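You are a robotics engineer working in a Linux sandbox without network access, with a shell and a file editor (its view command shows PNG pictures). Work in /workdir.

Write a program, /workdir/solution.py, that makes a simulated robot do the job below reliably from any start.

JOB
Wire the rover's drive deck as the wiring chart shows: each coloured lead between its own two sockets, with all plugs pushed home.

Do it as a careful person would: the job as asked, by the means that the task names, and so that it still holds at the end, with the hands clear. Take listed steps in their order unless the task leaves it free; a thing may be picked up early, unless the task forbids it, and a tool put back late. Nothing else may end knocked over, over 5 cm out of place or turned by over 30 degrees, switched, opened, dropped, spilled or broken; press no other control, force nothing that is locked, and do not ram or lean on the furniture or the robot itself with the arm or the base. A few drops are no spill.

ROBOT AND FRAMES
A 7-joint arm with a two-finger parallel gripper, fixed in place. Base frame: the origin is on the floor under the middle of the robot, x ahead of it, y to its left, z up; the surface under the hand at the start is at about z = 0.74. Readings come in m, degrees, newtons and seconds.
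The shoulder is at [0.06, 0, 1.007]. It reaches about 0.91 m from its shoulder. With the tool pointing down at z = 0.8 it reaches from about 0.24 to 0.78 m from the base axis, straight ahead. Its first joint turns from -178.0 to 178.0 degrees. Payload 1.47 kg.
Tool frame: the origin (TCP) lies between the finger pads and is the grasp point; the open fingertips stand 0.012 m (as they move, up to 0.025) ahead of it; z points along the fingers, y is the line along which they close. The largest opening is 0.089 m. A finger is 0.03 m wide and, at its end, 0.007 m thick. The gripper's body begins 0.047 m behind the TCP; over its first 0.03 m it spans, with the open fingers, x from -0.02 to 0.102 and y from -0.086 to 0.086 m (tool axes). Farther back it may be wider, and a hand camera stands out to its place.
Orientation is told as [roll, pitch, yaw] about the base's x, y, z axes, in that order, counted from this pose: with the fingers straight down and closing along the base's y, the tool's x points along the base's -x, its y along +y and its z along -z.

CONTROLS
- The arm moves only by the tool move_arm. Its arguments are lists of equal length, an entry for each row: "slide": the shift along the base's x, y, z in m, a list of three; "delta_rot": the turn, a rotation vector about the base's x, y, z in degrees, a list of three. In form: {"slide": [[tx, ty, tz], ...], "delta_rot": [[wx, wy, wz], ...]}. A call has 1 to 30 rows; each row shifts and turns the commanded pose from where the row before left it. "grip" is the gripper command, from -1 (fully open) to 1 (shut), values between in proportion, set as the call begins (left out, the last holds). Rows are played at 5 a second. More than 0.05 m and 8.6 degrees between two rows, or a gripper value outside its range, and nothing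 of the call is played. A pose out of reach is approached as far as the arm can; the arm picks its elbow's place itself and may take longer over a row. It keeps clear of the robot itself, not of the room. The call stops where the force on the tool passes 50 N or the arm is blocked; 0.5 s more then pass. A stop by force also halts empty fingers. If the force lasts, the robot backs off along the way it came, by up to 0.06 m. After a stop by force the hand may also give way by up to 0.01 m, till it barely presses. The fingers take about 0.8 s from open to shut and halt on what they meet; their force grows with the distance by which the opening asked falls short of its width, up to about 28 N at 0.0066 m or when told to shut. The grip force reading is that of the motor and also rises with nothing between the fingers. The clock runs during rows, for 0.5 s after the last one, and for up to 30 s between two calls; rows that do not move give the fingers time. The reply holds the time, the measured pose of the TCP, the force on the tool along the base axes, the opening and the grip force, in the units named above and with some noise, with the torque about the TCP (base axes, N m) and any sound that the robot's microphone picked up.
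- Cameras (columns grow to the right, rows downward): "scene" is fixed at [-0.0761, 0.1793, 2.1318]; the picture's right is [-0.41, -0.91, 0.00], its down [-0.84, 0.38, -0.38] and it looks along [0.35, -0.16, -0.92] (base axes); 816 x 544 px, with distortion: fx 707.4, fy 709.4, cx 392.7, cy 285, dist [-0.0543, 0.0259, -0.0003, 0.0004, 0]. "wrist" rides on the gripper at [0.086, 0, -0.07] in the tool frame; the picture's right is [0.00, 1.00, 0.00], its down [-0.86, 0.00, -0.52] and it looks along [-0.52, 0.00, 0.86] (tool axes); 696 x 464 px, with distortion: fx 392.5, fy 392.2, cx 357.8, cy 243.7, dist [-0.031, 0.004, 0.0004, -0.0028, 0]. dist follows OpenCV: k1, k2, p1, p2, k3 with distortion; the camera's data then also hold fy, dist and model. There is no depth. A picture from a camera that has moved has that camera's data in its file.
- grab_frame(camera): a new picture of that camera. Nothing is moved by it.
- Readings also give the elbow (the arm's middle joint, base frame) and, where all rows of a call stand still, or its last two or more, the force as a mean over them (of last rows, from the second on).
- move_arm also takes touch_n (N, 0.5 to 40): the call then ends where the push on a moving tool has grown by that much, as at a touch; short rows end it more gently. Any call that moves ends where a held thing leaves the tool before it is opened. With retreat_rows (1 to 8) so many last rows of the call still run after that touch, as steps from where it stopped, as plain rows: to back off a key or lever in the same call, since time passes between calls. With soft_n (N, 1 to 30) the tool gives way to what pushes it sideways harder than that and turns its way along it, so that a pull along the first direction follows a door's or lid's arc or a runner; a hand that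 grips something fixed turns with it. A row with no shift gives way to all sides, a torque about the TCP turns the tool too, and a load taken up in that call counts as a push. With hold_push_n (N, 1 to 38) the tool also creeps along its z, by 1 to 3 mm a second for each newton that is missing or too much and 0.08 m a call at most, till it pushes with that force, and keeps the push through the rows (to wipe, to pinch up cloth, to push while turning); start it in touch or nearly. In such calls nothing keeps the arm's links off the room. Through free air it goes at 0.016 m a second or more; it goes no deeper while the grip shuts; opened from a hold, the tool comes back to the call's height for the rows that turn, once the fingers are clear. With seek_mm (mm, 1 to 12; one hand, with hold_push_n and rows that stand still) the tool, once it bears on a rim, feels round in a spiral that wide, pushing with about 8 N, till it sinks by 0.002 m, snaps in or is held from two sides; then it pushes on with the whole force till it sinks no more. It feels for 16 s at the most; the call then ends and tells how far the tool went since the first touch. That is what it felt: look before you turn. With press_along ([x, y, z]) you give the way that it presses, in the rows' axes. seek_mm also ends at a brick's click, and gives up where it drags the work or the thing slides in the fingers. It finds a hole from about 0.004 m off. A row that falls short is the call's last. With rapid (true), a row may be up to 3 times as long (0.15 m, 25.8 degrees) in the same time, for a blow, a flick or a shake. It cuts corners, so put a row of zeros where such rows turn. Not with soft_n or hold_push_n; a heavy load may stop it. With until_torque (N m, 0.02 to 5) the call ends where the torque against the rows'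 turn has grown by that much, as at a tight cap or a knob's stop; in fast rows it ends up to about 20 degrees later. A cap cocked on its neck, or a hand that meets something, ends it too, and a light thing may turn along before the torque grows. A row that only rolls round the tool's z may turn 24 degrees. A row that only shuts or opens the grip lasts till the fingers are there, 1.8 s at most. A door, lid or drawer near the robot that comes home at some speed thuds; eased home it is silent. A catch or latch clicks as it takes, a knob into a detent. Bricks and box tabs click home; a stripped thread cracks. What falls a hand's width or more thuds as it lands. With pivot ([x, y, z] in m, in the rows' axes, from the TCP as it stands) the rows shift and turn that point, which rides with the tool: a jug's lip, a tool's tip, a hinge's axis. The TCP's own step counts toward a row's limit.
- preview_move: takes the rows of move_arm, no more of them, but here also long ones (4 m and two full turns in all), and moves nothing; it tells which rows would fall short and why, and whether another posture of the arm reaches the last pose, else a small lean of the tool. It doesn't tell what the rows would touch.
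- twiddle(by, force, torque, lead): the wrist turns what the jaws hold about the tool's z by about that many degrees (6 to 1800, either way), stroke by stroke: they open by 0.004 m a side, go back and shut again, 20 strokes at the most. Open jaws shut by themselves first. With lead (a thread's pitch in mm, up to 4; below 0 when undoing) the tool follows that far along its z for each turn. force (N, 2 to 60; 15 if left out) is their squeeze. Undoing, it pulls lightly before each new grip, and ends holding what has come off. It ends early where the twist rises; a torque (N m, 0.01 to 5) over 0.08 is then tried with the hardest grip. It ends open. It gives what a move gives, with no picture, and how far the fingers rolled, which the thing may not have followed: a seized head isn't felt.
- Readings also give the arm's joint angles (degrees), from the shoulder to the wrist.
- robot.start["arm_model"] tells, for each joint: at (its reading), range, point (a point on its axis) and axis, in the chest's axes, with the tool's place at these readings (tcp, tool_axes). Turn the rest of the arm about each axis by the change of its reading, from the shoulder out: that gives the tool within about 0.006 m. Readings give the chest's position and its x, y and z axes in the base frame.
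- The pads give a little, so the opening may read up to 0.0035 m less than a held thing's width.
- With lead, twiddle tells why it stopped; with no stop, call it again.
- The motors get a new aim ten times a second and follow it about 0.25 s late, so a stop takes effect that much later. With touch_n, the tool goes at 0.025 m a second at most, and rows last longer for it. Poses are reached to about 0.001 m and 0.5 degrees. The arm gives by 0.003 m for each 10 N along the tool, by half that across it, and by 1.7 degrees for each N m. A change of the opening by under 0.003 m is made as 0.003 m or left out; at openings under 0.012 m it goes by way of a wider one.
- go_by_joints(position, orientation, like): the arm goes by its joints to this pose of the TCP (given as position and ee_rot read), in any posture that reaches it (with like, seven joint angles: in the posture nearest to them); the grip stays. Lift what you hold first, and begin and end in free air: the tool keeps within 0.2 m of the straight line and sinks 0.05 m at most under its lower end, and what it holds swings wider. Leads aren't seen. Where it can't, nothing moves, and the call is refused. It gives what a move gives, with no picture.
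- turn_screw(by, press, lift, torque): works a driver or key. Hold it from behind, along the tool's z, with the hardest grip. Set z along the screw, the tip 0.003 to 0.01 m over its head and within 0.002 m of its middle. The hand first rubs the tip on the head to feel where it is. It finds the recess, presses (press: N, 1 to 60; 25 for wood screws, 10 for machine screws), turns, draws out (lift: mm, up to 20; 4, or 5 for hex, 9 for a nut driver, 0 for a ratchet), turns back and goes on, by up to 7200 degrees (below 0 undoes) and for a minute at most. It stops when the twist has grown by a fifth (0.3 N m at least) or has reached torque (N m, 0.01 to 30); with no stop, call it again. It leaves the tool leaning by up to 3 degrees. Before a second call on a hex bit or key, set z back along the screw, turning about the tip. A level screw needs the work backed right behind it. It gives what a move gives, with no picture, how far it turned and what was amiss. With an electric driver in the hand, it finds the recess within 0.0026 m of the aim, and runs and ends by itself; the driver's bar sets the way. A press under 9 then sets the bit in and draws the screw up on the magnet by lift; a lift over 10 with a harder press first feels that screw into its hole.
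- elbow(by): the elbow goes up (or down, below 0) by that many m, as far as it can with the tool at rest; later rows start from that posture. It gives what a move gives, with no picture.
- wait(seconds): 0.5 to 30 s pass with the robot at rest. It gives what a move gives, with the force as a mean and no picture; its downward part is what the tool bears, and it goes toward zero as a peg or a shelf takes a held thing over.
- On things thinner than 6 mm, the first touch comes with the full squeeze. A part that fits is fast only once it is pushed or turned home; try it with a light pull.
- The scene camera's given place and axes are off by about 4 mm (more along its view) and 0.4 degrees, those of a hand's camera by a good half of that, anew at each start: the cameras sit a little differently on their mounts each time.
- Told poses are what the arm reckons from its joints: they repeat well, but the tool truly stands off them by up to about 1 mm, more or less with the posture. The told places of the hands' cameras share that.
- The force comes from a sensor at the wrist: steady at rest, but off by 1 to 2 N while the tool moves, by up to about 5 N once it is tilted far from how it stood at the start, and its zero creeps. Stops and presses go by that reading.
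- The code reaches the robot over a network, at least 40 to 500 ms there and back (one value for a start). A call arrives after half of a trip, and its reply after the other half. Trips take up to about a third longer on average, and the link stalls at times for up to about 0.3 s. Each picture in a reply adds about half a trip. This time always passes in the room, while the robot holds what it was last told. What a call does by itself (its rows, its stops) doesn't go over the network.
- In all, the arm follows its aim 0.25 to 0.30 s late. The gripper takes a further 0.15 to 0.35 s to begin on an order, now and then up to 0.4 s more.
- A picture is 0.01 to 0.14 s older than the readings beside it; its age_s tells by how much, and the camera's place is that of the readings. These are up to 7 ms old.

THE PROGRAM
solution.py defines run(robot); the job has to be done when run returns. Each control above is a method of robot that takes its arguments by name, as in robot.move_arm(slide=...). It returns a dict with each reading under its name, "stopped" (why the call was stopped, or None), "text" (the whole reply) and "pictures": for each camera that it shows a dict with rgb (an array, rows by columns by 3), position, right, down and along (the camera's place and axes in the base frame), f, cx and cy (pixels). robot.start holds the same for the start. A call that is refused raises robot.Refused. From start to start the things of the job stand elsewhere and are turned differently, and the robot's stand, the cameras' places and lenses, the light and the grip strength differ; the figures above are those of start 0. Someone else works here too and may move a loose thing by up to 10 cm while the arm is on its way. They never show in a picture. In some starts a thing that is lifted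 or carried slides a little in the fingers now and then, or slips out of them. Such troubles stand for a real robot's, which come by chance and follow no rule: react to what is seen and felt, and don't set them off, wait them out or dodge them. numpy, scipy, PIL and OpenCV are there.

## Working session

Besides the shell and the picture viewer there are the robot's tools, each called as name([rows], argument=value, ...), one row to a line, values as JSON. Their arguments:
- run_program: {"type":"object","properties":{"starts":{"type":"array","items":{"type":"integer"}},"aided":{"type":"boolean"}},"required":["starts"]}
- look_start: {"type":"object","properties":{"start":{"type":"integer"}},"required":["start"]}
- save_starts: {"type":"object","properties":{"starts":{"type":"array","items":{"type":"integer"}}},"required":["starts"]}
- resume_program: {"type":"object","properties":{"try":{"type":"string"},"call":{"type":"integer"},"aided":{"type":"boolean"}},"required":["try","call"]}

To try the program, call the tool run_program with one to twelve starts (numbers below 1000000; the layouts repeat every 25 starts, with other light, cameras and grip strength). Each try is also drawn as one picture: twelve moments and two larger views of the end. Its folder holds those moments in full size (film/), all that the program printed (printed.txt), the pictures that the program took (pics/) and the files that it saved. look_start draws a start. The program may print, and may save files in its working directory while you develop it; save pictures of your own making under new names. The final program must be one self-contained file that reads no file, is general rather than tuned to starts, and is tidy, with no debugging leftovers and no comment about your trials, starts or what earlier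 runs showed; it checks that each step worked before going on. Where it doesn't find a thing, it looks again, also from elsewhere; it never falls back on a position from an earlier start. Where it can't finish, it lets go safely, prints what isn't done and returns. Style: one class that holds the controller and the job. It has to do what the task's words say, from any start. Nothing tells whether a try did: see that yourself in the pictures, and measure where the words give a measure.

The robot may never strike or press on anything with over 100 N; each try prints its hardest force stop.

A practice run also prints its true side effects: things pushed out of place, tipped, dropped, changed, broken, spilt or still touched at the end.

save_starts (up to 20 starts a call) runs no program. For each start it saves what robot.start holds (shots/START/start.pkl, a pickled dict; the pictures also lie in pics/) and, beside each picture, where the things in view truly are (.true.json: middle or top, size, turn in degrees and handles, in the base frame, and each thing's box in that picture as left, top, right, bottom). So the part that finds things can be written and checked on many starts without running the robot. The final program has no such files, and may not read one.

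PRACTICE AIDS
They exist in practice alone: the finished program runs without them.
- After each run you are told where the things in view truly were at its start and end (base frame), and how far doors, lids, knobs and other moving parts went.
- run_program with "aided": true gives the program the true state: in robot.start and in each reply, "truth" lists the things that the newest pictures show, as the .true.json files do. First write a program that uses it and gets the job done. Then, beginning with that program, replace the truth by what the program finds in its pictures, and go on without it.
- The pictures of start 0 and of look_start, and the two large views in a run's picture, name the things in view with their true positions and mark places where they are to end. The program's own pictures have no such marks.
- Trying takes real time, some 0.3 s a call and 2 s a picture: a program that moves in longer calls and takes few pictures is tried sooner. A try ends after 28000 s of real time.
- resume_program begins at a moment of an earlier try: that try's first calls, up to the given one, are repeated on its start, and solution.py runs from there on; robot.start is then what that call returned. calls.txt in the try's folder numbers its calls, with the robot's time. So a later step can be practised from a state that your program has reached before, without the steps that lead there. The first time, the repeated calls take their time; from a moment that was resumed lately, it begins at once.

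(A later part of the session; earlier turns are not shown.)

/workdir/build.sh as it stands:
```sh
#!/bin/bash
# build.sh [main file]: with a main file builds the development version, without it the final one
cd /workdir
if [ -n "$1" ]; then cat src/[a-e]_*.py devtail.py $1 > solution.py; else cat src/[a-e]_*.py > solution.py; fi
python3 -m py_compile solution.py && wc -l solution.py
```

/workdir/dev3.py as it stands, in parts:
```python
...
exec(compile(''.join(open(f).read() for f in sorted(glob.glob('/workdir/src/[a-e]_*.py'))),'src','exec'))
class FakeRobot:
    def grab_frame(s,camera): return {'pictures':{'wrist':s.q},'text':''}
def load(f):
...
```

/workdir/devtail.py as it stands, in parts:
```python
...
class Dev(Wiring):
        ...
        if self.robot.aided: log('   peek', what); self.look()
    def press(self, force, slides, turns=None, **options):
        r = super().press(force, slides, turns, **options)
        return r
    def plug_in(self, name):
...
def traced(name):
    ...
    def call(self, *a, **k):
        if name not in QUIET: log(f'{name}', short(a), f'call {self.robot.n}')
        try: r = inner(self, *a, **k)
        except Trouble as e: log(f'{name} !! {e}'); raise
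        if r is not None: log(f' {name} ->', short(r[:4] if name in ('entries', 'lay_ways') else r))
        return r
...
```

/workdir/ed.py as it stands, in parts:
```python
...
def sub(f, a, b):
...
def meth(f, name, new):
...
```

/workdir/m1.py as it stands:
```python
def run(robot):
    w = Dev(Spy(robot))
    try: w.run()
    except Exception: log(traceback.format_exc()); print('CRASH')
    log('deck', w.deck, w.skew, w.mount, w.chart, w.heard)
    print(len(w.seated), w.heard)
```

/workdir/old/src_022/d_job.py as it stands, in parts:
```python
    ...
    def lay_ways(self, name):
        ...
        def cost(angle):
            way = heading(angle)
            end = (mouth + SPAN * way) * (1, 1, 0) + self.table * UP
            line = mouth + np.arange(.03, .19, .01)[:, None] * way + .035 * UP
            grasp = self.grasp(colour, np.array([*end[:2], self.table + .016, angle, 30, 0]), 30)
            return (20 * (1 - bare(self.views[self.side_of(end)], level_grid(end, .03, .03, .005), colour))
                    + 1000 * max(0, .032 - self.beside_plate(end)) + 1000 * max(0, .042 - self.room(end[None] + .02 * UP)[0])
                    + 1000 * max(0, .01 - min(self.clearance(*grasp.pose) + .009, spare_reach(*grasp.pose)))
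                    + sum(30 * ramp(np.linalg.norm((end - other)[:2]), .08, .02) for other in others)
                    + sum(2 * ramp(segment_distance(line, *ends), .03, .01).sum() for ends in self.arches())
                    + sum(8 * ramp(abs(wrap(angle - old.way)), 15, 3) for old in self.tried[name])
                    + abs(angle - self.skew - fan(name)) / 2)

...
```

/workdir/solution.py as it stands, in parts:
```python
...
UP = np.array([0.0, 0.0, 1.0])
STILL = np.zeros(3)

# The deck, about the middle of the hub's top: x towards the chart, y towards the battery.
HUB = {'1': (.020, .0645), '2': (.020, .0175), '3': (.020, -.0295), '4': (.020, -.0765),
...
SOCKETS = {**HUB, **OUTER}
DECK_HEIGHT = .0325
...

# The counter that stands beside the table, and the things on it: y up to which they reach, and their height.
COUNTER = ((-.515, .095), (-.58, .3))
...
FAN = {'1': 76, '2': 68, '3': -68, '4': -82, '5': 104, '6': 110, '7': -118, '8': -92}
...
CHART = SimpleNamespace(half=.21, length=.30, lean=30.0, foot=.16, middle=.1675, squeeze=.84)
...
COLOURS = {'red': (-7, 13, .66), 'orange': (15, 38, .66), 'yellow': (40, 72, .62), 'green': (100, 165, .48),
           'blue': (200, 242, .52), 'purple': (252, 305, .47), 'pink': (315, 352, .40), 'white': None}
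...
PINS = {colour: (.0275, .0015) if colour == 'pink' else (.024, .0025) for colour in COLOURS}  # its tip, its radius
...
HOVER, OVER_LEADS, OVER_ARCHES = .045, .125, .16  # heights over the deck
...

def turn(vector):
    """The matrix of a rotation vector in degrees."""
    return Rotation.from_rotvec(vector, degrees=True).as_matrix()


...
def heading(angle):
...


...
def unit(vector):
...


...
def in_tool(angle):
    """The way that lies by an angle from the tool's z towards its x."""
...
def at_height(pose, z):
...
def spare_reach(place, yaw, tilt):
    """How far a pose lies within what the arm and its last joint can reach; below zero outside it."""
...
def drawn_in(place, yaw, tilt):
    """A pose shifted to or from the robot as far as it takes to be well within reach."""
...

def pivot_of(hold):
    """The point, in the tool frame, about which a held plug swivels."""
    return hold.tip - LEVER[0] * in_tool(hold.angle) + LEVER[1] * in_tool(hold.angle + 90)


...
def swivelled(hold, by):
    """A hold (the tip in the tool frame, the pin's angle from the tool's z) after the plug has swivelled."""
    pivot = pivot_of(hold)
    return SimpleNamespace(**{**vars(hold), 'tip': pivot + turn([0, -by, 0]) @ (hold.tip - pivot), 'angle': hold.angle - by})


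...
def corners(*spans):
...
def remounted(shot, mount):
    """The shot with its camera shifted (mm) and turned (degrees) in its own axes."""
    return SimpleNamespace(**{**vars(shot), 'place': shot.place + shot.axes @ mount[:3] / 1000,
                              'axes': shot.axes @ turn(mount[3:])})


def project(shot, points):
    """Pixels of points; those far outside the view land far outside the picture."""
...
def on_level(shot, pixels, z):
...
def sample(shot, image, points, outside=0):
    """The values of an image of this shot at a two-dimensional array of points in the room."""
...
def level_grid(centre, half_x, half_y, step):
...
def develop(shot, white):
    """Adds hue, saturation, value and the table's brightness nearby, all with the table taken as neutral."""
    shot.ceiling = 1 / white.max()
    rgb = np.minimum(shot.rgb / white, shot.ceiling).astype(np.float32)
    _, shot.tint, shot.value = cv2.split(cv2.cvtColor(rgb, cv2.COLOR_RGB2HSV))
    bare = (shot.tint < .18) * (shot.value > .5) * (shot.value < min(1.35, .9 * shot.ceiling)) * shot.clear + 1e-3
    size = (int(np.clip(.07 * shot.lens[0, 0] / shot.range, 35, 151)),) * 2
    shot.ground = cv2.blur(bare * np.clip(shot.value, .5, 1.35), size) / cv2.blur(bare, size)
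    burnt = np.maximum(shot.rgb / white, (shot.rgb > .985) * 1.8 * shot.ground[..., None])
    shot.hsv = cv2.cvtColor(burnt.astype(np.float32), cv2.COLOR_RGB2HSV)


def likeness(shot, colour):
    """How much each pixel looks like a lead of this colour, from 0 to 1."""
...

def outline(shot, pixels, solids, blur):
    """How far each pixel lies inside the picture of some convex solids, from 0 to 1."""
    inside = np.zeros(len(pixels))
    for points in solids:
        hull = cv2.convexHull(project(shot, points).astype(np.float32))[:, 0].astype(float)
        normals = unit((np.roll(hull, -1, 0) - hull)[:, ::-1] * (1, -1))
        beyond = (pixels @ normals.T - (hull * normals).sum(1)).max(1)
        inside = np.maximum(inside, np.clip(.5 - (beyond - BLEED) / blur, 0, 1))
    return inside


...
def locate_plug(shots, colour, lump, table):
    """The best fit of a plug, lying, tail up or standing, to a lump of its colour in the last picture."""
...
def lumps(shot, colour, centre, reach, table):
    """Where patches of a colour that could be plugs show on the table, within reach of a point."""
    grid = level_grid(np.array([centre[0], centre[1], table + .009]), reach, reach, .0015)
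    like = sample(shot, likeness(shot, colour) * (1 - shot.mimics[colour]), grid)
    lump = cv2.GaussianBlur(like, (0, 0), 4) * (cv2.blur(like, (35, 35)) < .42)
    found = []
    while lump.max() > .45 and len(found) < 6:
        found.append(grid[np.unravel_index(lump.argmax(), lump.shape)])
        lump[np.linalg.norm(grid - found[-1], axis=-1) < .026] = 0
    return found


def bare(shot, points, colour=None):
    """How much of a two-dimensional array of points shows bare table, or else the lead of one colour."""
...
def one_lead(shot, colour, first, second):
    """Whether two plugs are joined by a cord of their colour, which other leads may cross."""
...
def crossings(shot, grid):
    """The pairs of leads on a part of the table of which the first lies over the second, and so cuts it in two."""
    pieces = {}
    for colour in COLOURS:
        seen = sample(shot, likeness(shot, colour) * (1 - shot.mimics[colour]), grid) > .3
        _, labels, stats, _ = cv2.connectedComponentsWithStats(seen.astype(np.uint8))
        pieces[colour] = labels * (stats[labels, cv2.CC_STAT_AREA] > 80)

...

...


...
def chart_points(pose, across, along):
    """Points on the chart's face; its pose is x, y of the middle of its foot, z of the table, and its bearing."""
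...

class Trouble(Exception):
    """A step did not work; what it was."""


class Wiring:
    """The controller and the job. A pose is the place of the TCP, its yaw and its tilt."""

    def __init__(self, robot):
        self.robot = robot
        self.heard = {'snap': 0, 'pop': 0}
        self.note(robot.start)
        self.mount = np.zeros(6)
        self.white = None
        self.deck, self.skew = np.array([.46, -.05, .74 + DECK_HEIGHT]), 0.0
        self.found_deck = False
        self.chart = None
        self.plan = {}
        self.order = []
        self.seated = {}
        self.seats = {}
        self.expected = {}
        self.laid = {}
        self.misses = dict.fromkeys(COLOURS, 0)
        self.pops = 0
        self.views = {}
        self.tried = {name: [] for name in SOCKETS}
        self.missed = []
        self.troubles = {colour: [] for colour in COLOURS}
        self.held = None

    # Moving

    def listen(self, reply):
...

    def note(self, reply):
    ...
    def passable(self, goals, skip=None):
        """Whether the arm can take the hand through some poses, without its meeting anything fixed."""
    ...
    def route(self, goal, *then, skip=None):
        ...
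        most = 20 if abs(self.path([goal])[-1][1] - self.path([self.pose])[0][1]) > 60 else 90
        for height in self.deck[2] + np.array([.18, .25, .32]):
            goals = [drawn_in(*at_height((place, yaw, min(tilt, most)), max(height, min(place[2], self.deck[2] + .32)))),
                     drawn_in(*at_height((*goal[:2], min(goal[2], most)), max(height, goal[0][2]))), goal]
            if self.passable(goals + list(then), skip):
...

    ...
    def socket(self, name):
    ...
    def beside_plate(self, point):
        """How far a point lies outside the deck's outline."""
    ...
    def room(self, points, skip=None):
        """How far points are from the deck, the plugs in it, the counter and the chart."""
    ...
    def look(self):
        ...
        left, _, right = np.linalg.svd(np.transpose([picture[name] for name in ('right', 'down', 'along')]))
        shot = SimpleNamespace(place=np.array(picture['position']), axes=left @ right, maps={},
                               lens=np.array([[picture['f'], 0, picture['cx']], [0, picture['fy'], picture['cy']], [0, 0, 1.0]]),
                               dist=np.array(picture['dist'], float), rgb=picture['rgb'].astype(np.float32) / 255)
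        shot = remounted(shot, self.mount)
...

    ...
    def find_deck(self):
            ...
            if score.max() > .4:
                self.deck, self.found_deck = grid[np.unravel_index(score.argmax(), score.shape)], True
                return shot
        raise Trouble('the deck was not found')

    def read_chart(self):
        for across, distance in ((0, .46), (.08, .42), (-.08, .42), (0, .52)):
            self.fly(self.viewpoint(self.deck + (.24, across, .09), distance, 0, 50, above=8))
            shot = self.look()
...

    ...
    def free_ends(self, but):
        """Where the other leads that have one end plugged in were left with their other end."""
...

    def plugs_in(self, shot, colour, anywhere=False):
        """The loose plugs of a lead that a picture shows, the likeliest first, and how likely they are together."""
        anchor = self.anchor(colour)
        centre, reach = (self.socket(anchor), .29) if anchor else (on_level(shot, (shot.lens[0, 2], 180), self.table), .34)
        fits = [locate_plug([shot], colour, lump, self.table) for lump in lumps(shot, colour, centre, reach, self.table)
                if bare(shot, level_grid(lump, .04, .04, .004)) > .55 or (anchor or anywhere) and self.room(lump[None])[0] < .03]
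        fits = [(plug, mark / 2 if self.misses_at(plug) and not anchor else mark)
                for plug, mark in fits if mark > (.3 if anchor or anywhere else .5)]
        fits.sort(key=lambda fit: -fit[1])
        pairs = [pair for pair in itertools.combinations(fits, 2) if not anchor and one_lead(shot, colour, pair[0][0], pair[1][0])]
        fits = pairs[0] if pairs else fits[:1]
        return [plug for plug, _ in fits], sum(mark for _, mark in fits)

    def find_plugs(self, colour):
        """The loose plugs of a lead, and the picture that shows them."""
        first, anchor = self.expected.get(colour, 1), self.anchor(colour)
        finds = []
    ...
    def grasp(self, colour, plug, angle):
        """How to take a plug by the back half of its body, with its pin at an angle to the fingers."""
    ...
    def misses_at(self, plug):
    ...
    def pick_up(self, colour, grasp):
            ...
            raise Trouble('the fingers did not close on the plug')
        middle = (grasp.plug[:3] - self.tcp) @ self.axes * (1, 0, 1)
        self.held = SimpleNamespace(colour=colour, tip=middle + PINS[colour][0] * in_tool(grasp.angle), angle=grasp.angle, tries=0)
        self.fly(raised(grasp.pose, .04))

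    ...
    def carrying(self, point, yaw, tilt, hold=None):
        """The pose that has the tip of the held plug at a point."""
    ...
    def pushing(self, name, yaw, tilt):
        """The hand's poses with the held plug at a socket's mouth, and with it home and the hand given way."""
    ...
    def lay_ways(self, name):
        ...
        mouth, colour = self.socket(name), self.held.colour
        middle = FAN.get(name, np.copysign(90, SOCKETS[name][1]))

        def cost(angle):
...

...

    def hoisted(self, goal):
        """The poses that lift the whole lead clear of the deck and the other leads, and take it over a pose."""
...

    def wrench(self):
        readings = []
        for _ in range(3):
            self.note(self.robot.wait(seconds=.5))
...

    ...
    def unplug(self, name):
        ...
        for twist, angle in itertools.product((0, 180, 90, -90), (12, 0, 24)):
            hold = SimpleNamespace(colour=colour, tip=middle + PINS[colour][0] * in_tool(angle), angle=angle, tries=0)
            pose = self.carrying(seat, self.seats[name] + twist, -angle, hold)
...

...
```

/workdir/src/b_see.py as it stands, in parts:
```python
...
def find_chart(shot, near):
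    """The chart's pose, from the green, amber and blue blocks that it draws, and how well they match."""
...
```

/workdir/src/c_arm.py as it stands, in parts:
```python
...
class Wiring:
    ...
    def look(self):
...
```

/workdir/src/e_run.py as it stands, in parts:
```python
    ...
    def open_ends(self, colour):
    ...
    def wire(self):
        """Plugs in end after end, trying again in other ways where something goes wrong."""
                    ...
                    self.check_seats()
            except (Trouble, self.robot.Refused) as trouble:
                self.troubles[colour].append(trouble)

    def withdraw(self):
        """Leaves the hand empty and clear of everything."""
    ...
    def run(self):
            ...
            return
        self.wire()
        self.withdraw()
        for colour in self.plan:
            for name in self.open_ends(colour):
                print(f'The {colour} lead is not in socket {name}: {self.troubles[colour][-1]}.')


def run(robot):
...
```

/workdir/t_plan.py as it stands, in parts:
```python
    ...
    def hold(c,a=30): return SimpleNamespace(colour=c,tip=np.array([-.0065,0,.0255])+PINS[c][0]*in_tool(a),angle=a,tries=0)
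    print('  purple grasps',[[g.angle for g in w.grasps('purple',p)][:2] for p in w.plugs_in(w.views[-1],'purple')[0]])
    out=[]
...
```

View /workdir/v/a.png

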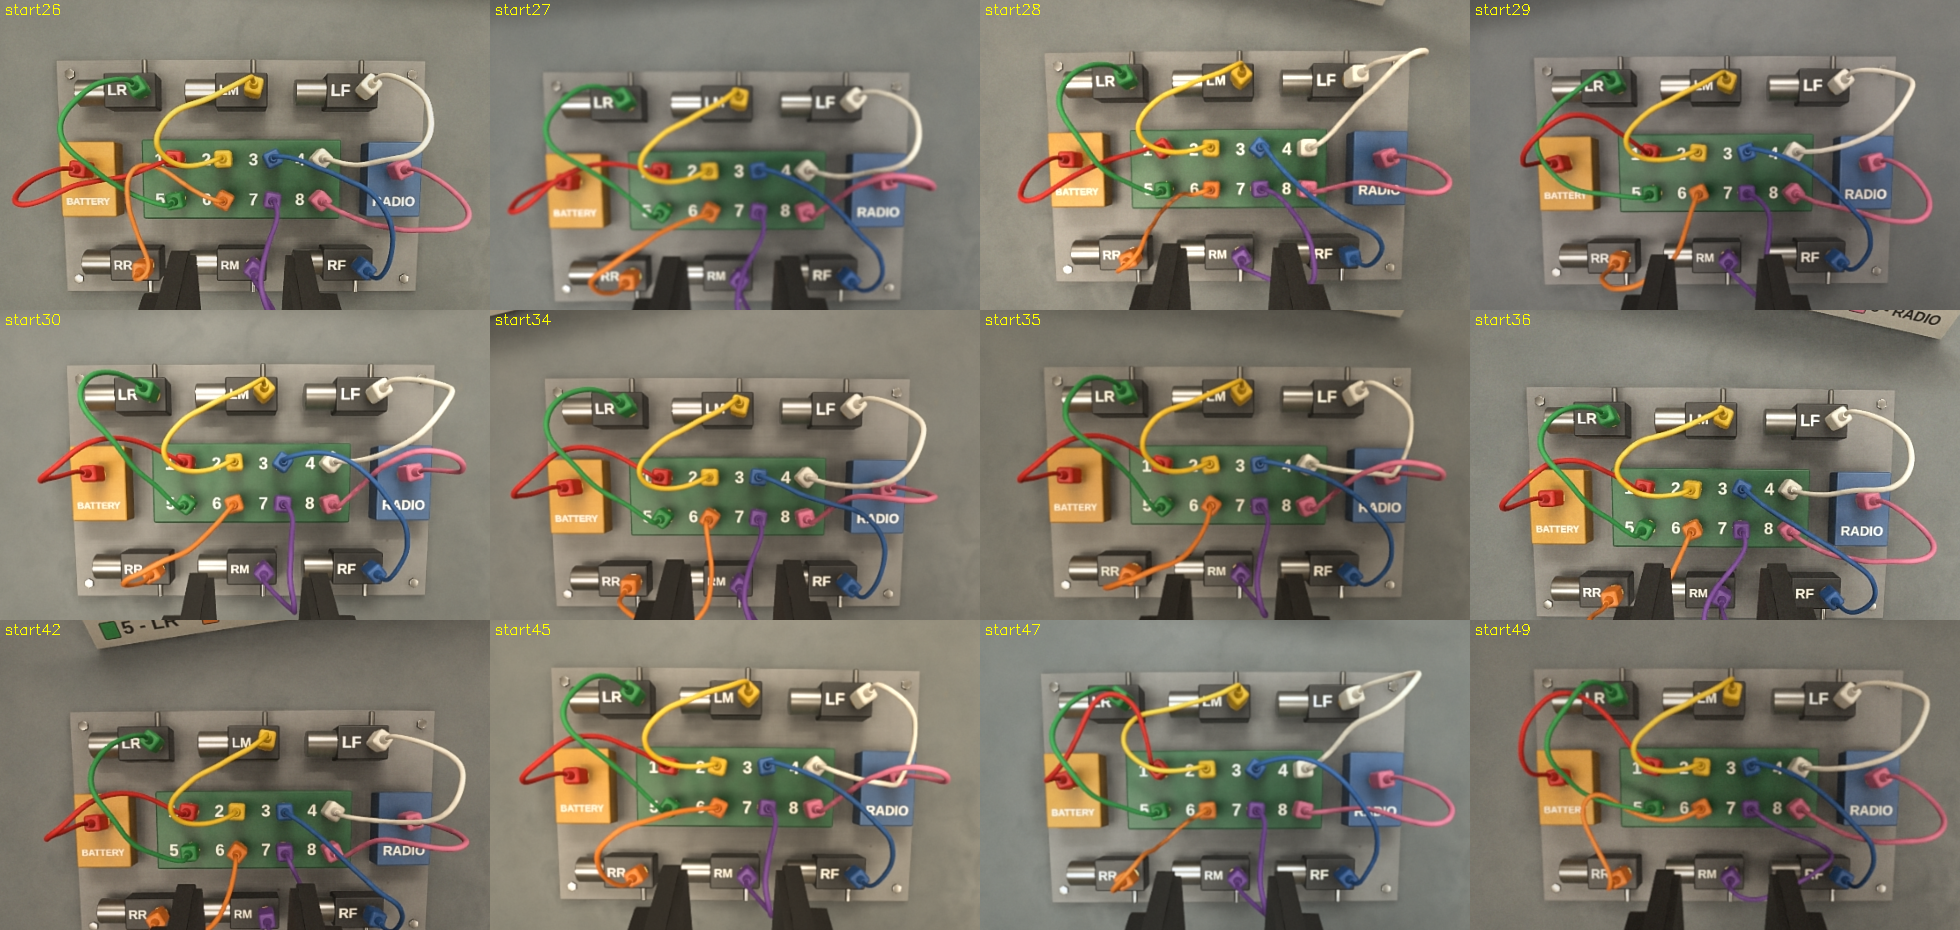

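```bash
cd /workdir && cp -r src old/src_024 && cat ed.py && ./build.sh && awk 'length>120{print FILENAME":"FNR": "length}' src/*.py | wc -l; awk 'length>120{print FILENAME":"FNR": "$0}' src/*.py; python3 -c "import pyflakes" ; python3 -c "import pycodestyle"; python3 - <<'E'
import ast,re
s=open('/workdir/solution.py').read(); t=ast.parse(s)
names=set()
for n in t.body:
    if isinstance(n,ast.Assign):
        for x in ast.walk(n.targets[0]):
            if isinstance(x,ast.Name): names.add(x.id)
    elif isinstance(n,ast.FunctionDef): names.add(n.name)
    elif isinstance(n,ast.ClassDef):
        for m in n.body:
            if isinstance(m,ast.FunctionDef): names.add(m.name)
    elif isinstance(n,(ast.Import,ast.ImportFrom)):
        for a in n.names: names.add(a.asname or a.name)
names|=set(re.findall(r'self\.(\w+)',s))
print([n for n in names if len(re.findall(r'\b'+n+r'\b',s))<2])
E
```

```text
import re
def sub(f, a, b):
    f = 'src/' + f if '/' not in f and not f.startswith('dev') else f
    s = open(f).read(); assert s.count(a) == 1, (f, a, s.count(a)); open(f, 'w').write(s.replace(a, b))
def meth(f, name, new):
    f = 'src/' + f
    s = open(f).read()
    m = re.search(r'\n    def %s\(self.*?(?=\n\n    def |\n\n    # |\n\n    @|\n\n\ndef |\n*\Z)' % name, s, re.S); assert m, name
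    open(f, 'w').write(s[:m.start()] + '\n' + new.strip('\n') + s[m.end():])
A, B, C, D, E = 'a_geo.py', 'b_see.py', 'c_arm.py', 'd_job.py', 'e_run.py'
1380 solution.py
28
src/a_geo.py:160:     return SimpleNamespace(**{**vars(hold), 'tip': pivot + turn([0, -by, 0]) @ (hold.tip - pivot), 'angle': hold.angle - by})
src/b_see.py:100:             lowest = min(solids[0][:, 2].min(), trial[2] - (length - radius) * np.sin(np.radians(trial[4])) - radius) - table
src/b_see.py:103:             return np.concatenate(errors + [[min(lowest, 0) / .0007, afloat, firm * trial[4] / 60, firm * trial[5] / 20]])
src/b_see.py:125:         plugs = np.array([(*(lump + sight * (z - lump[2]) / sight[2]), yaw, dip, 0) for z in heights for yaw in range(0, 360, 10)])
src/b_see.py:214:             places = corners(np.arange(x0 - .012 + step / 2, x1 + .012, step), np.arange(y0 - .012 + step / 2, y1 + .012, step))
src/b_see.py:222:     poses = corners(near[0] + np.arange(-.09, .14, .012), near[1] + np.arange(-.25, .25, .012), near[2:3], range(-30, 31, 5))
src/c_arm.py:105:             return 'fall short' not in self.listen(self.robot.preview_move(slide=slides.tolist(), delta_rot=turns.tolist()))['text']
src/c_arm.py:123:         """Takes the hand gently up, swinging empty fingers out from under the cord; where one catches, in other ways."""
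src/c_arm.py:154:             goals = [drawn_in(*at_height((place, yaw, min(tilt, most)), max(height, min(place[2], self.deck[2] + .32)))),
src/c_arm.py:190:         return [[self.socket(name) for name in ends] for ends in self.plan.values() if all(name in self.seated for name in ends)]
src/c_arm.py:228:                                lens=np.array([[picture['f'], 0, picture['cx']], [0, picture['fy'], picture['cy']], [0, 0, 1.0]]),
src/c_arm.py:243:             face = chart_points(self.chart, *corners((-CHART.half - .006, CHART.half + .006), (0, CHART.length + .005)).T)
src/c_arm.py:295:             errors = [project(remounted(shot, trial[4:]), self.deck + trial[:3] / 1000 + places @ turn([0, 0, trial[3]]).T)
src/d_job.py:22:         centre, reach = (self.socket(anchor), .29) if anchor else (on_level(shot, (shot.lens[0, 2], 180), self.table), .34)
src/d_job.py:24:                 if bare(shot, level_grid(lump, .04, .04, .004)) > .55 or (anchor or anywhere) and self.room(lump[None])[0] < .03]
src/d_job.py:28:         pairs = [pair for pair in itertools.combinations(fits, 2) if not anchor and one_lead(shot, colour, pair[0][0], pair[1][0])]
src/d_job.py:91:             direct = grasp.off < (1 if self.beside_plate(plug[:3]) > .015 else .3) and self.passable([grasp.before, grasp.pose])
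src/d_job.py:101:         return np.max([sample(shot, likeness(shot, other), points) for other in COLOURS if other != colour], axis=0).mean()
src/d_job.py:111:         best = max([best] + [locate_plug(shots[-1:], colour, lump, self.table) for lump in near[:3]], key=lambda fit: fit[1])
src/d_job.py:133:             seen = [sample(shot, likeness(shot, other) * (1 - shot.mimics[other]), place + gap[None])[0] for shot in shots]
src/d_job.py:184:         self.held = SimpleNamespace(colour=colour, tip=middle + PINS[colour][0] * in_tool(grasp.angle), angle=grasp.angle, tries=0)
src/d_job.py:244:                     + 1000 * max(0, .032 - self.beside_plate(end)) + 1000 * max(0, .042 - self.room(end[None] + .02 * UP)[0])
src/d_job.py:246:                     + sum(30 * ramp(np.linalg.norm((end - other)[:2]), .055, .02) for other in self.free_ends(colour).values())
src/d_job.py:272:             if spare_reach(*goals[0]) > 0 and self.passable(self.hoisted(goals[0]) + goals + self.pushing(name, yaw, tilt)):
src/d_job.py:293:         return drawn_in(*self.carrying(self.socket(anchor) + min(.16, np.linalg.norm(out)) * unit(out) + OVER_LEADS * UP,
src/d_job.py:350:         """Eases the fingers on the pressed-down plug; one that was held by its edges may roll flat and is taken anew."""
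src/d_job.py:396:         ring = [mouth + .002 * UP + min(.012, .004 + angle / 12000) * heading(yaw + angle) for angle in range(0, 451, 45)]
src/d_job.py:407:         """With the pin's tip pressed on a block's top, tells from the force and the moment how the plug sits in the fingers."""
['__init__']Traceback (most recent call last):
  File "<string>", line 1, in <module>
    import pyflakes
ModuleNotFoundError: No module named 'pyflakes'
Traceback (most recent call last):
  File "<string>", line 1, in <module>
    import pycodestyle
ModuleNotFoundError: No module named 'pycodestyle'
```

```bash
cd /workdir && python3 - <<'E'
from ed import *
sub(A,"""    return SimpleNamespace(**{**vars(hold), 'tip': pivot + turn([0, -by, 0]) @ (hold.tip - pivot), 'angle': hold.angle - by})""",
"""    return altered(hold, tip=pivot + turn([0, -by, 0]) @ (hold.tip - pivot), angle=hold.angle - by)""")
sub(A,"""    return SimpleNamespace(**{**vars(shot), 'place': shot.place + shot.axes @ mount[:3] / 1000,
                              'axes': shot.axes @ turn(mount[3:])})""",
"""    return altered(shot, place=shot.place + shot.axes @ mount[:3] / 1000, axes=shot.axes @ turn(mount[3:]))""")
sub(A,'''def turn(vector):''','''def altered(record, **changes):
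    return SimpleNamespace(**{**vars(record), **changes})


def turn(vector):''')
sub(A,'''def pivot_of(hold):''','''def hold_of(colour, middle, angle):
    """How a plug sits in the fingers: its tip in the tool frame, and its pin's angle from the tool's z."""
    return SimpleNamespace(colour=colour, tip=middle + PINS[colour][0] * in_tool(angle), angle=angle, tries=0)


def pivot_of(hold):''')
sub(A,'''"""A hold (the tip in the tool frame, the pin's angle from the tool's z) after the plug has swivelled."""''','''"""A hold after the plug has swivelled by an angle."""''')
sub(A,"STILL = np.zeros(3)\n","STILL = np.zeros(3)\nTABLE = .74\n")
sub(A,"# The counter that stands beside the table, and the things on it: y up to which they reach, and their height.",
      "# Room that is left to the counter beyond the table's right edge: from which y outwards, and up to which height.")
sub(B,"""            lowest = min(solids[0][:, 2].min(), trial[2] - (length - radius) * np.sin(np.radians(trial[4])) - radius) - table
""","""            under_pin = trial[2] - (length - radius) * np.sin(np.radians(trial[4])) - radius
            lowest = min(solids[0][:, 2].min(), under_pin) - table
""")
sub(B,"""            return np.concatenate(errors + [[min(lowest, 0) / .0007, afloat, firm * trial[4] / 60, firm * trial[5] / 20]])
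""","""            return np.hstack(errors + [min(lowest, 0) / .0007, afloat, firm * trial[4] / 60, firm * trial[5] / 20])
""")
sub(B,"""        plugs = np.array([(*(lump + sight * (z - lump[2]) / sight[2]), yaw, dip, 0) for z in heights for yaw in range(0, 360, 10)])
""","""        plugs = np.array([(*(lump + sight * (z - lump[2]) / sight[2]), yaw, dip, 0)
                          for z in heights for yaw in range(0, 360, 10)])
""")
sub(B,"""            places = corners(np.arange(x0 - .012 + step / 2, x1 + .012, step), np.arange(y0 - .012 + step / 2, y1 + .012, step))
""","""            places = corners(*(np.arange(low - .012 + step / 2, high + .012, step)
                               for low, high in ((x0, x1), (y0, y1))))
""")
sub(B,"""    poses = corners(near[0] + np.arange(-.09, .14, .012), near[1] + np.arange(-.25, .25, .012), near[2:3], range(-30, 31, 5))
""","""    poses = np.append(near, 0) + corners(np.arange(-.09, .14, .012), np.arange(-.25, .25, .012), [0], range(-30, 31, 5))
""")
sub(B,'''def outline(shot, pixels, solids, blur):''','''def loose(shot, colour):
    """The likeness to a lead, without the known things of its colour."""
    return likeness(shot, colour) * (1 - shot.mimics[colour])


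def outline(shot, pixels, solids, blur):''')
sub(B,"like = sample(shot, likeness(shot, colour) * (1 - shot.mimics[colour]), grid)","like = sample(shot, loose(shot, colour), grid)")
sub(B,"seen = sample(shot, likeness(shot, colour) * (1 - shot.mimics[colour]), grid) > .3","seen = sample(shot, loose(shot, colour), grid) > .3")
sub(B,"""    bare = (shot.tint < .18) * (shot.value > .5) * (shot.value < min(1.35, .9 * shot.ceiling)) * shot.clear + 1e-3""",
"""    plain = (shot.tint < .18) * (shot.value > .5) * (shot.value < min(1.35, .9 * shot.ceiling)) * shot.clear + 1e-3""")
sub(B,"cv2.blur(bare * np.clip(shot.value, .5, 1.35), size) / cv2.blur(bare, size)","cv2.blur(plain * np.clip(shot.value, .5, 1.35), size) / cv2.blur(plain, size)")
sub(C,'''class Trouble(Exception):
    """A step did not work; what it was."""


class Wiring:
    """The controller and the job. A pose is the place of the TCP, its yaw and its tilt."""
''','''class Wiring:
    """The controller and the job.

    A pose is the place of the TCP, its yaw and its tilt. A step that does not work raises a RuntimeError.
    """
''')
s=open('src/'+C).read()
a=s.index("        self.robot = robot\n"); b=s.index("    # Moving")
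s=s[:a]+'''        self.robot = robot
        self.setbacks = (RuntimeError, robot.Refused)
        self.heard = {'snap': 0, 'pop': 0}
        self.note(robot.start)
        self.mount = np.zeros(6)  # how the hand camera sits off its told place
        self.white = None  # the table's colour
        self.deck, self.skew, self.found_deck = (TABLE + DECK_HEIGHT) * UP, 0.0, False
        self.chart = None  # the chart's pose
        self.plan = {}  # each lead's two sockets
        self.order = []  # the order in which the leads are taken off the table
        self.views = {}  # the last picture of the table on either side of the deck
        self.expected = {}  # the side on which a lead's loose plugs are looked for first
        self.laid = {}  # where a lead's free end was left
        self.held = None  # how the plug in the fingers sits
        self.seated = {}  # the colour of the plug in each filled socket
        self.seats = {}  # the yaw with which that plug can be gripped again
        self.pops = 0  # how many of the plugs that were heard to come out are accounted for
        self.tried = {name: [] for name in SOCKETS}  # the ways in which each socket has been approached
        self.missed = []  # the places of plugs that could not be taken
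        self.misses = dict.fromkeys(COLOURS, 0)  # how often in a row that has happened to each lead
        self.troubles = {colour: [] for colour in COLOURS}

'''+s[b:]
open('src/'+C,'w').write(s)
sub(C,"""            return 'fall short' not in self.listen(self.robot.preview_move(slide=slides.tolist(), delta_rot=turns.tolist()))['text']
        except self.robot.Refused:
            return False
""","""            reply = self.listen(self.robot.preview_move(slide=slides.tolist(), delta_rot=turns.tolist()))
        except self.robot.Refused:
            return False
        return 'fall short' not in reply['text']
""")
sub(C,'''"""Takes the hand gently up, swinging empty fingers out from under the cord; where one catches, in other ways."""''','''"""Takes the hand gently up, with empty fingers swung out from under the cord; if one catches, otherwise."""''')
sub(C,"""        for height in self.deck[2] + np.array([.18, .25, .32]):
            goals = [drawn_in(*at_height((place, yaw, min(tilt, most)), max(height, min(place[2], self.deck[2] + .32)))),
""","""        heights = self.deck[2] + np.array([.18, .25, .32])
        for height in heights:
            goals = [drawn_in(*at_height((place, yaw, min(tilt, most)), np.clip(place[2], height, heights[-1]))),
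""")
sub(C,"""        return [[self.socket(name) for name in ends] for ends in self.plan.values() if all(name in self.seated for name in ends)]
""","""        return [[self.socket(name) for name in ends] for colour, ends in self.plan.items() if not self.open_ends(colour)]
""".replace("        return [[self.socket(name) for name in ends] for colour, ends in self.plan.items() if not self.open_ends(colour)]","        return [list(map(self.socket, ends)) for colour, ends in self.plan.items() if not self.open_ends(colour)]"))
sub(C,"""        shot = SimpleNamespace(place=np.array(picture['position']), axes=left @ right, maps={},
                               lens=np.array([[picture['f'], 0, picture['cx']], [0, picture['fy'], picture['cy']], [0, 0, 1.0]]),
""","""        lens = np.array([[picture['f'], 0, picture['cx']], [0, picture['fy'], picture['cy']], [0, 0, 1.0]])
        shot = SimpleNamespace(place=np.array(picture['position']), axes=left @ right, lens=lens, maps={},
""")
sub(C,"""            face = chart_points(self.chart, *corners((-CHART.half - .006, CHART.half + .006), (0, CHART.length + .005)).T)
""","""            across, along = corners((-CHART.half - .006, CHART.half + .006), (0, CHART.length + .005)).T
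            face = chart_points(self.chart, across, along)
""")
sub(C,"""            errors = [project(remounted(shot, trial[4:]), self.deck + trial[:3] / 1000 + places @ turn([0, 0, trial[3]]).T)
                      - pixels for shot, places, pixels in sightings]
""","""            deck, axes = self.deck + trial[:3] / 1000, turn([0, 0, trial[3]])
            errors = [project(remounted(shot, trial[4:]), deck + places @ axes.T) - pixels
                      for shot, places, pixels in sightings]
""")
sub(C,"""np.unravel_index(score.argmax(), score.shape)], True
                return shot""","""np.unravel_index(score.argmax(), score.shape)], True
                return""")
sub(C,"""    def read_chart(self):
""",'''    def read_chart(self):
        """Finds the chart and reads from its coloured dots which two sockets each lead has."""
''')
meth(D,'plugs_in','''
    def plugs_in(self, shot, colour, anywhere=False):
        """The loose plugs of a lead that a picture shows, the likeliest first, and how likely they are together."""
        anchor = self.anchor(colour)
        anywhere = anywhere or anchor
        centre = self.socket(anchor) if anchor else on_level(shot, (shot.lens[0, 2], 180), self.table)
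        fits = [locate_plug([shot], colour, lump, self.table)
                for lump in lumps(shot, colour, centre, .29 if anchor else .34, self.table)
                if bare(shot, level_grid(lump, .04, .04, .004)) > .55 or anywhere and self.room(lump[None])[0] < .03]
        fits = [(plug, mark / 2 if self.misses_at(plug) and not anchor else mark)
                for plug, mark in fits if mark > (.3 if anywhere else .5)]
        fits.sort(key=lambda fit: -fit[1])
        fits = next((pair for pair in itertools.combinations(fits, 2)
                     if not anchor and one_lead(shot, colour, pair[0][0], pair[1][0])), fits[:1])
        return [plug for plug, _ in fits], sum(mark for _, mark in fits)
''')
sub(D,"""            direct = grasp.off < (1 if self.beside_plate(plug[:3]) > .015 else .3) and self.passable([grasp.before, grasp.pose])
""","""            near = grasp.off < (1 if self.beside_plate(plug[:3]) > .015 else .3)
            direct = near and self.passable([grasp.before, grasp.pose])
""")
sub(D,"""        return np.max([sample(shot, likeness(shot, other), points) for other in COLOURS if other != colour], axis=0).mean()
""","""        others = [sample(shot, likeness(shot, other), points) for other in COLOURS if other != colour]
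        return np.max(others, axis=0).mean()
""")
sub(D,"""        best = max([best] + [locate_plug(shots[-1:], colour, lump, self.table) for lump in near[:3]], key=lambda fit: fit[1])
""","""        singly = [locate_plug(shots[-1:], colour, lump, self.table) for lump in near[:3]]
        best = max([best] + singly, key=lambda fit: fit[1])
""")
sub(D,"sample(shot, likeness(shot, other) * (1 - shot.mimics[other]), place + gap[None])[0]","sample(shot, loose(shot, other), place + gap[None])[0]")
sub(D,"""        middle = (grasp.plug[:3] - self.tcp) @ self.axes * (1, 0, 1)
        self.held = SimpleNamespace(colour=colour, tip=middle + PINS[colour][0] * in_tool(grasp.angle), angle=grasp.angle, tries=0)
""","""        self.held = hold_of(colour, (grasp.plug[:3] - self.tcp) @ self.axes * (1, 0, 1), grasp.angle)
""")
sub(D,"SimpleNamespace(colour=colour, tip=middle + PINS[colour][0] * in_tool(angle), angle=angle, tries=0)","hold_of(colour, middle, angle)")
sub(D,"""                    + 1000 * max(0, .032 - self.beside_plate(end)) + 1000 * max(0, .042 - self.room(end[None] + .02 * UP)[0])
""","""                    + 1000 * max(0, .032 - self.beside_plate(end))
                    + 1000 * max(0, .042 - self.room(end[None] + .02 * UP)[0])
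""")
sub(D,"""for other in self.free_ends(colour).values())
""","""for other in others)
""")
sub(D,"""        middle = FAN.get(name, np.copysign(90, SOCKETS[name][1]))
""","""        middle, others = FAN.get(name, np.copysign(90, SOCKETS[name][1])), self.free_ends(colour).values()
""")
sub(D,"""            if spare_reach(*goals[0]) > 0 and self.passable(self.hoisted(goals[0]) + goals + self.pushing(name, yaw, tilt)):
                return self.hoisted(goals[0]) + goals
""","""            goals = self.hoisted(goals[0]) + goals
            if self.passable(goals + self.pushing(name, yaw, tilt)):
                return goals
""")
sub(D,"""        return drawn_in(*self.carrying(self.socket(anchor) + min(.16, np.linalg.norm(out)) * unit(out) + OVER_LEADS * UP,
                                       yaw + swerve, min(tilt, 10)))
""","""        point = self.socket(anchor) + min(.16, np.linalg.norm(out)) * unit(out) + OVER_LEADS * UP
        return drawn_in(*self.carrying(point, yaw + swerve, min(tilt, 10)))
""")
sub(D,'''"""Eases the fingers on the pressed-down plug; one that was held by its edges may roll flat and is taken anew."""''','''"""Eases the fingers on the pressed-down plug; one held by its edges may roll flat and is gripped anew."""''')
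sub(D,"""        ring = [mouth + .002 * UP + min(.012, .004 + angle / 12000) * heading(yaw + angle) for angle in range(0, 451, 45)]
""","""        ring = [mouth + .002 * UP + min(.012, .004 + angle / 12000) * heading(yaw + angle)
                for angle in range(0, 451, 45)]
""")
sub(D,'''"""With the pin's tip pressed on a block's top, tells from the force and the moment how the plug sits in the fingers."""''','''"""With the pin pressed on a block's top, tells from force and moment how the plug sits in the fingers."""''')
sub(D,"""    def wrench(self):
""",'''    def wrench(self):
        """The mean force and moment on the tool at rest."""
''')
sub(D,"""    def press(self, force, slides, turns=None, **options):
""",'''    def press(self, force, slides, turns=None, **options):
        """Plays rows while pushing straight down with a force."""
''')
for f in (C,D,E):
    s=open('src/'+f).read()
    s=s.replace('(Trouble, self.robot.Refused)','self.setbacks').replace('suppressself.setbacks','suppress(*self.setbacks)').replace('Trouble(','RuntimeError(').replace('except Trouble','except RuntimeError')
    open('src/'+f,'w').write(s)
sub(E,"""        self.wire()
        self.withdraw()
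        for colour in self.plan:
            for name in self.open_ends(colour):
                print(f'The {colour} lead is not in socket {name}: {self.troubles[colour][-1]}.')
""","""        self.wire()
        self.withdraw()
        print(f'{len(self.seated)} of {len(SOCKETS)} plugs are home.')
        for colour in self.plan:
            for name in self.open_ends(colour):
                print(f'The {colour} lead is not in socket {name}: {self.troubles[colour][-1]}.')
""")
E
sed -i 's/except Trouble as e/except RuntimeError as e/' devtail.py; sed -i 's/^class FakeRobot:/class FakeRobot:\n    Refused=KeyError/' dev3.py
./build.sh; grep -n Trouble solution.py;  awk 'length>120{print FILENAME":"FNR": "$0}' src/*.py; python3 t_plan.py 0 3 24 | cut -c1-200; diff <(cat old/src_024/e_run.py) src/e_run.py
```

```text
1411 solution.py
0 [ 0.3943 -0.0515] [] ('red', 'pink', 'white', 'green', 'blue', 'orange', 'yellow', 'purple') 0.4s
  purple grasps [[30, 34], [30, 34]]
   1:76(1/4) 8:-92(25/4) 4:-80(-45/4) 5:104(-12/14) 3:-68(-20/4) 6:108(36/4) 2:72(28/4) 7:-112(23/14)
3 [ 0.4445 -0.1489] [('orange', 'red')] ('pink', 'white', 'orange', 'red', 'green', 'blue', 'yellow', 'purple') 0.3s
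  purple grasps [[44, 50], [62, 68]]
   8:-92(0/4) 4:-80(-9/4) 6:108(-23/4) 1:76(-43/4) 5:104(-12/14) 3:-68(-1/14) 2:72(15/4) 7:-112(26/14)
24 [0.4454 0.049 ] [('yellow', 'pink'), ('pink', 'purple')] ('red', 'green', 'orange', 'yellow', 'pink', 'white', 'blue', 'purple') 0.4s
  purple grasps [[30, 34], [30, 34]]
   1:76(-0/4) 5:104(-12/4) 6:108(-7/4) 2:72(13/4) 8:-92(43/4) 4:-80(-44/4) 3:-68(-4/14) 7:-112(25/14)
79c79
<             except (Trouble, self.robot.Refused) as trouble:
---
>             except self.setbacks as trouble:
88,89c88,89
<         except (Trouble, self.robot.Refused):
<             with contextlib.suppress(Trouble, self.robot.Refused):
---
>         except self.setbacks:
>             with contextlib.suppress(*self.setbacks):
95c95
<         except (Trouble, self.robot.Refused) as trouble:
---
>         except self.setbacks as trouble:
99a100
>         print(f'{len(self.seated)} of {len(SOCKETS)} plugs are home.')
```

```bash
cd /workdir && ./build.sh m1.py && python3 - <<'E'
import sys; sys.argv=['x']
from dev3 import *
# the first pictures of a run, before the deck is known
w,s,q=load('runs/024_start42/q001.pkl'); w.deck=(TABLE+DECK_HEIGHT)*UP; w.found_deck=False; w.white=None; s=w.look(); print(w.white)
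w,s,q=load('runs/024_start42/q002.pkl'); print(find_chart(s,np.array([w.deck[0]+.19,w.deck[1],w.table]))); print(load('runs/024_start42/q003.pkl')[2]['chart'])
E
```

```text
1497 solution.py
[0.5137 0.4863 0.4392]
(array([0.6102, 0.0044, 0.74  , 8.4959]), np.float64(0.6886484622955322))
[0.6102 0.0044 0.74   8.4959]
```

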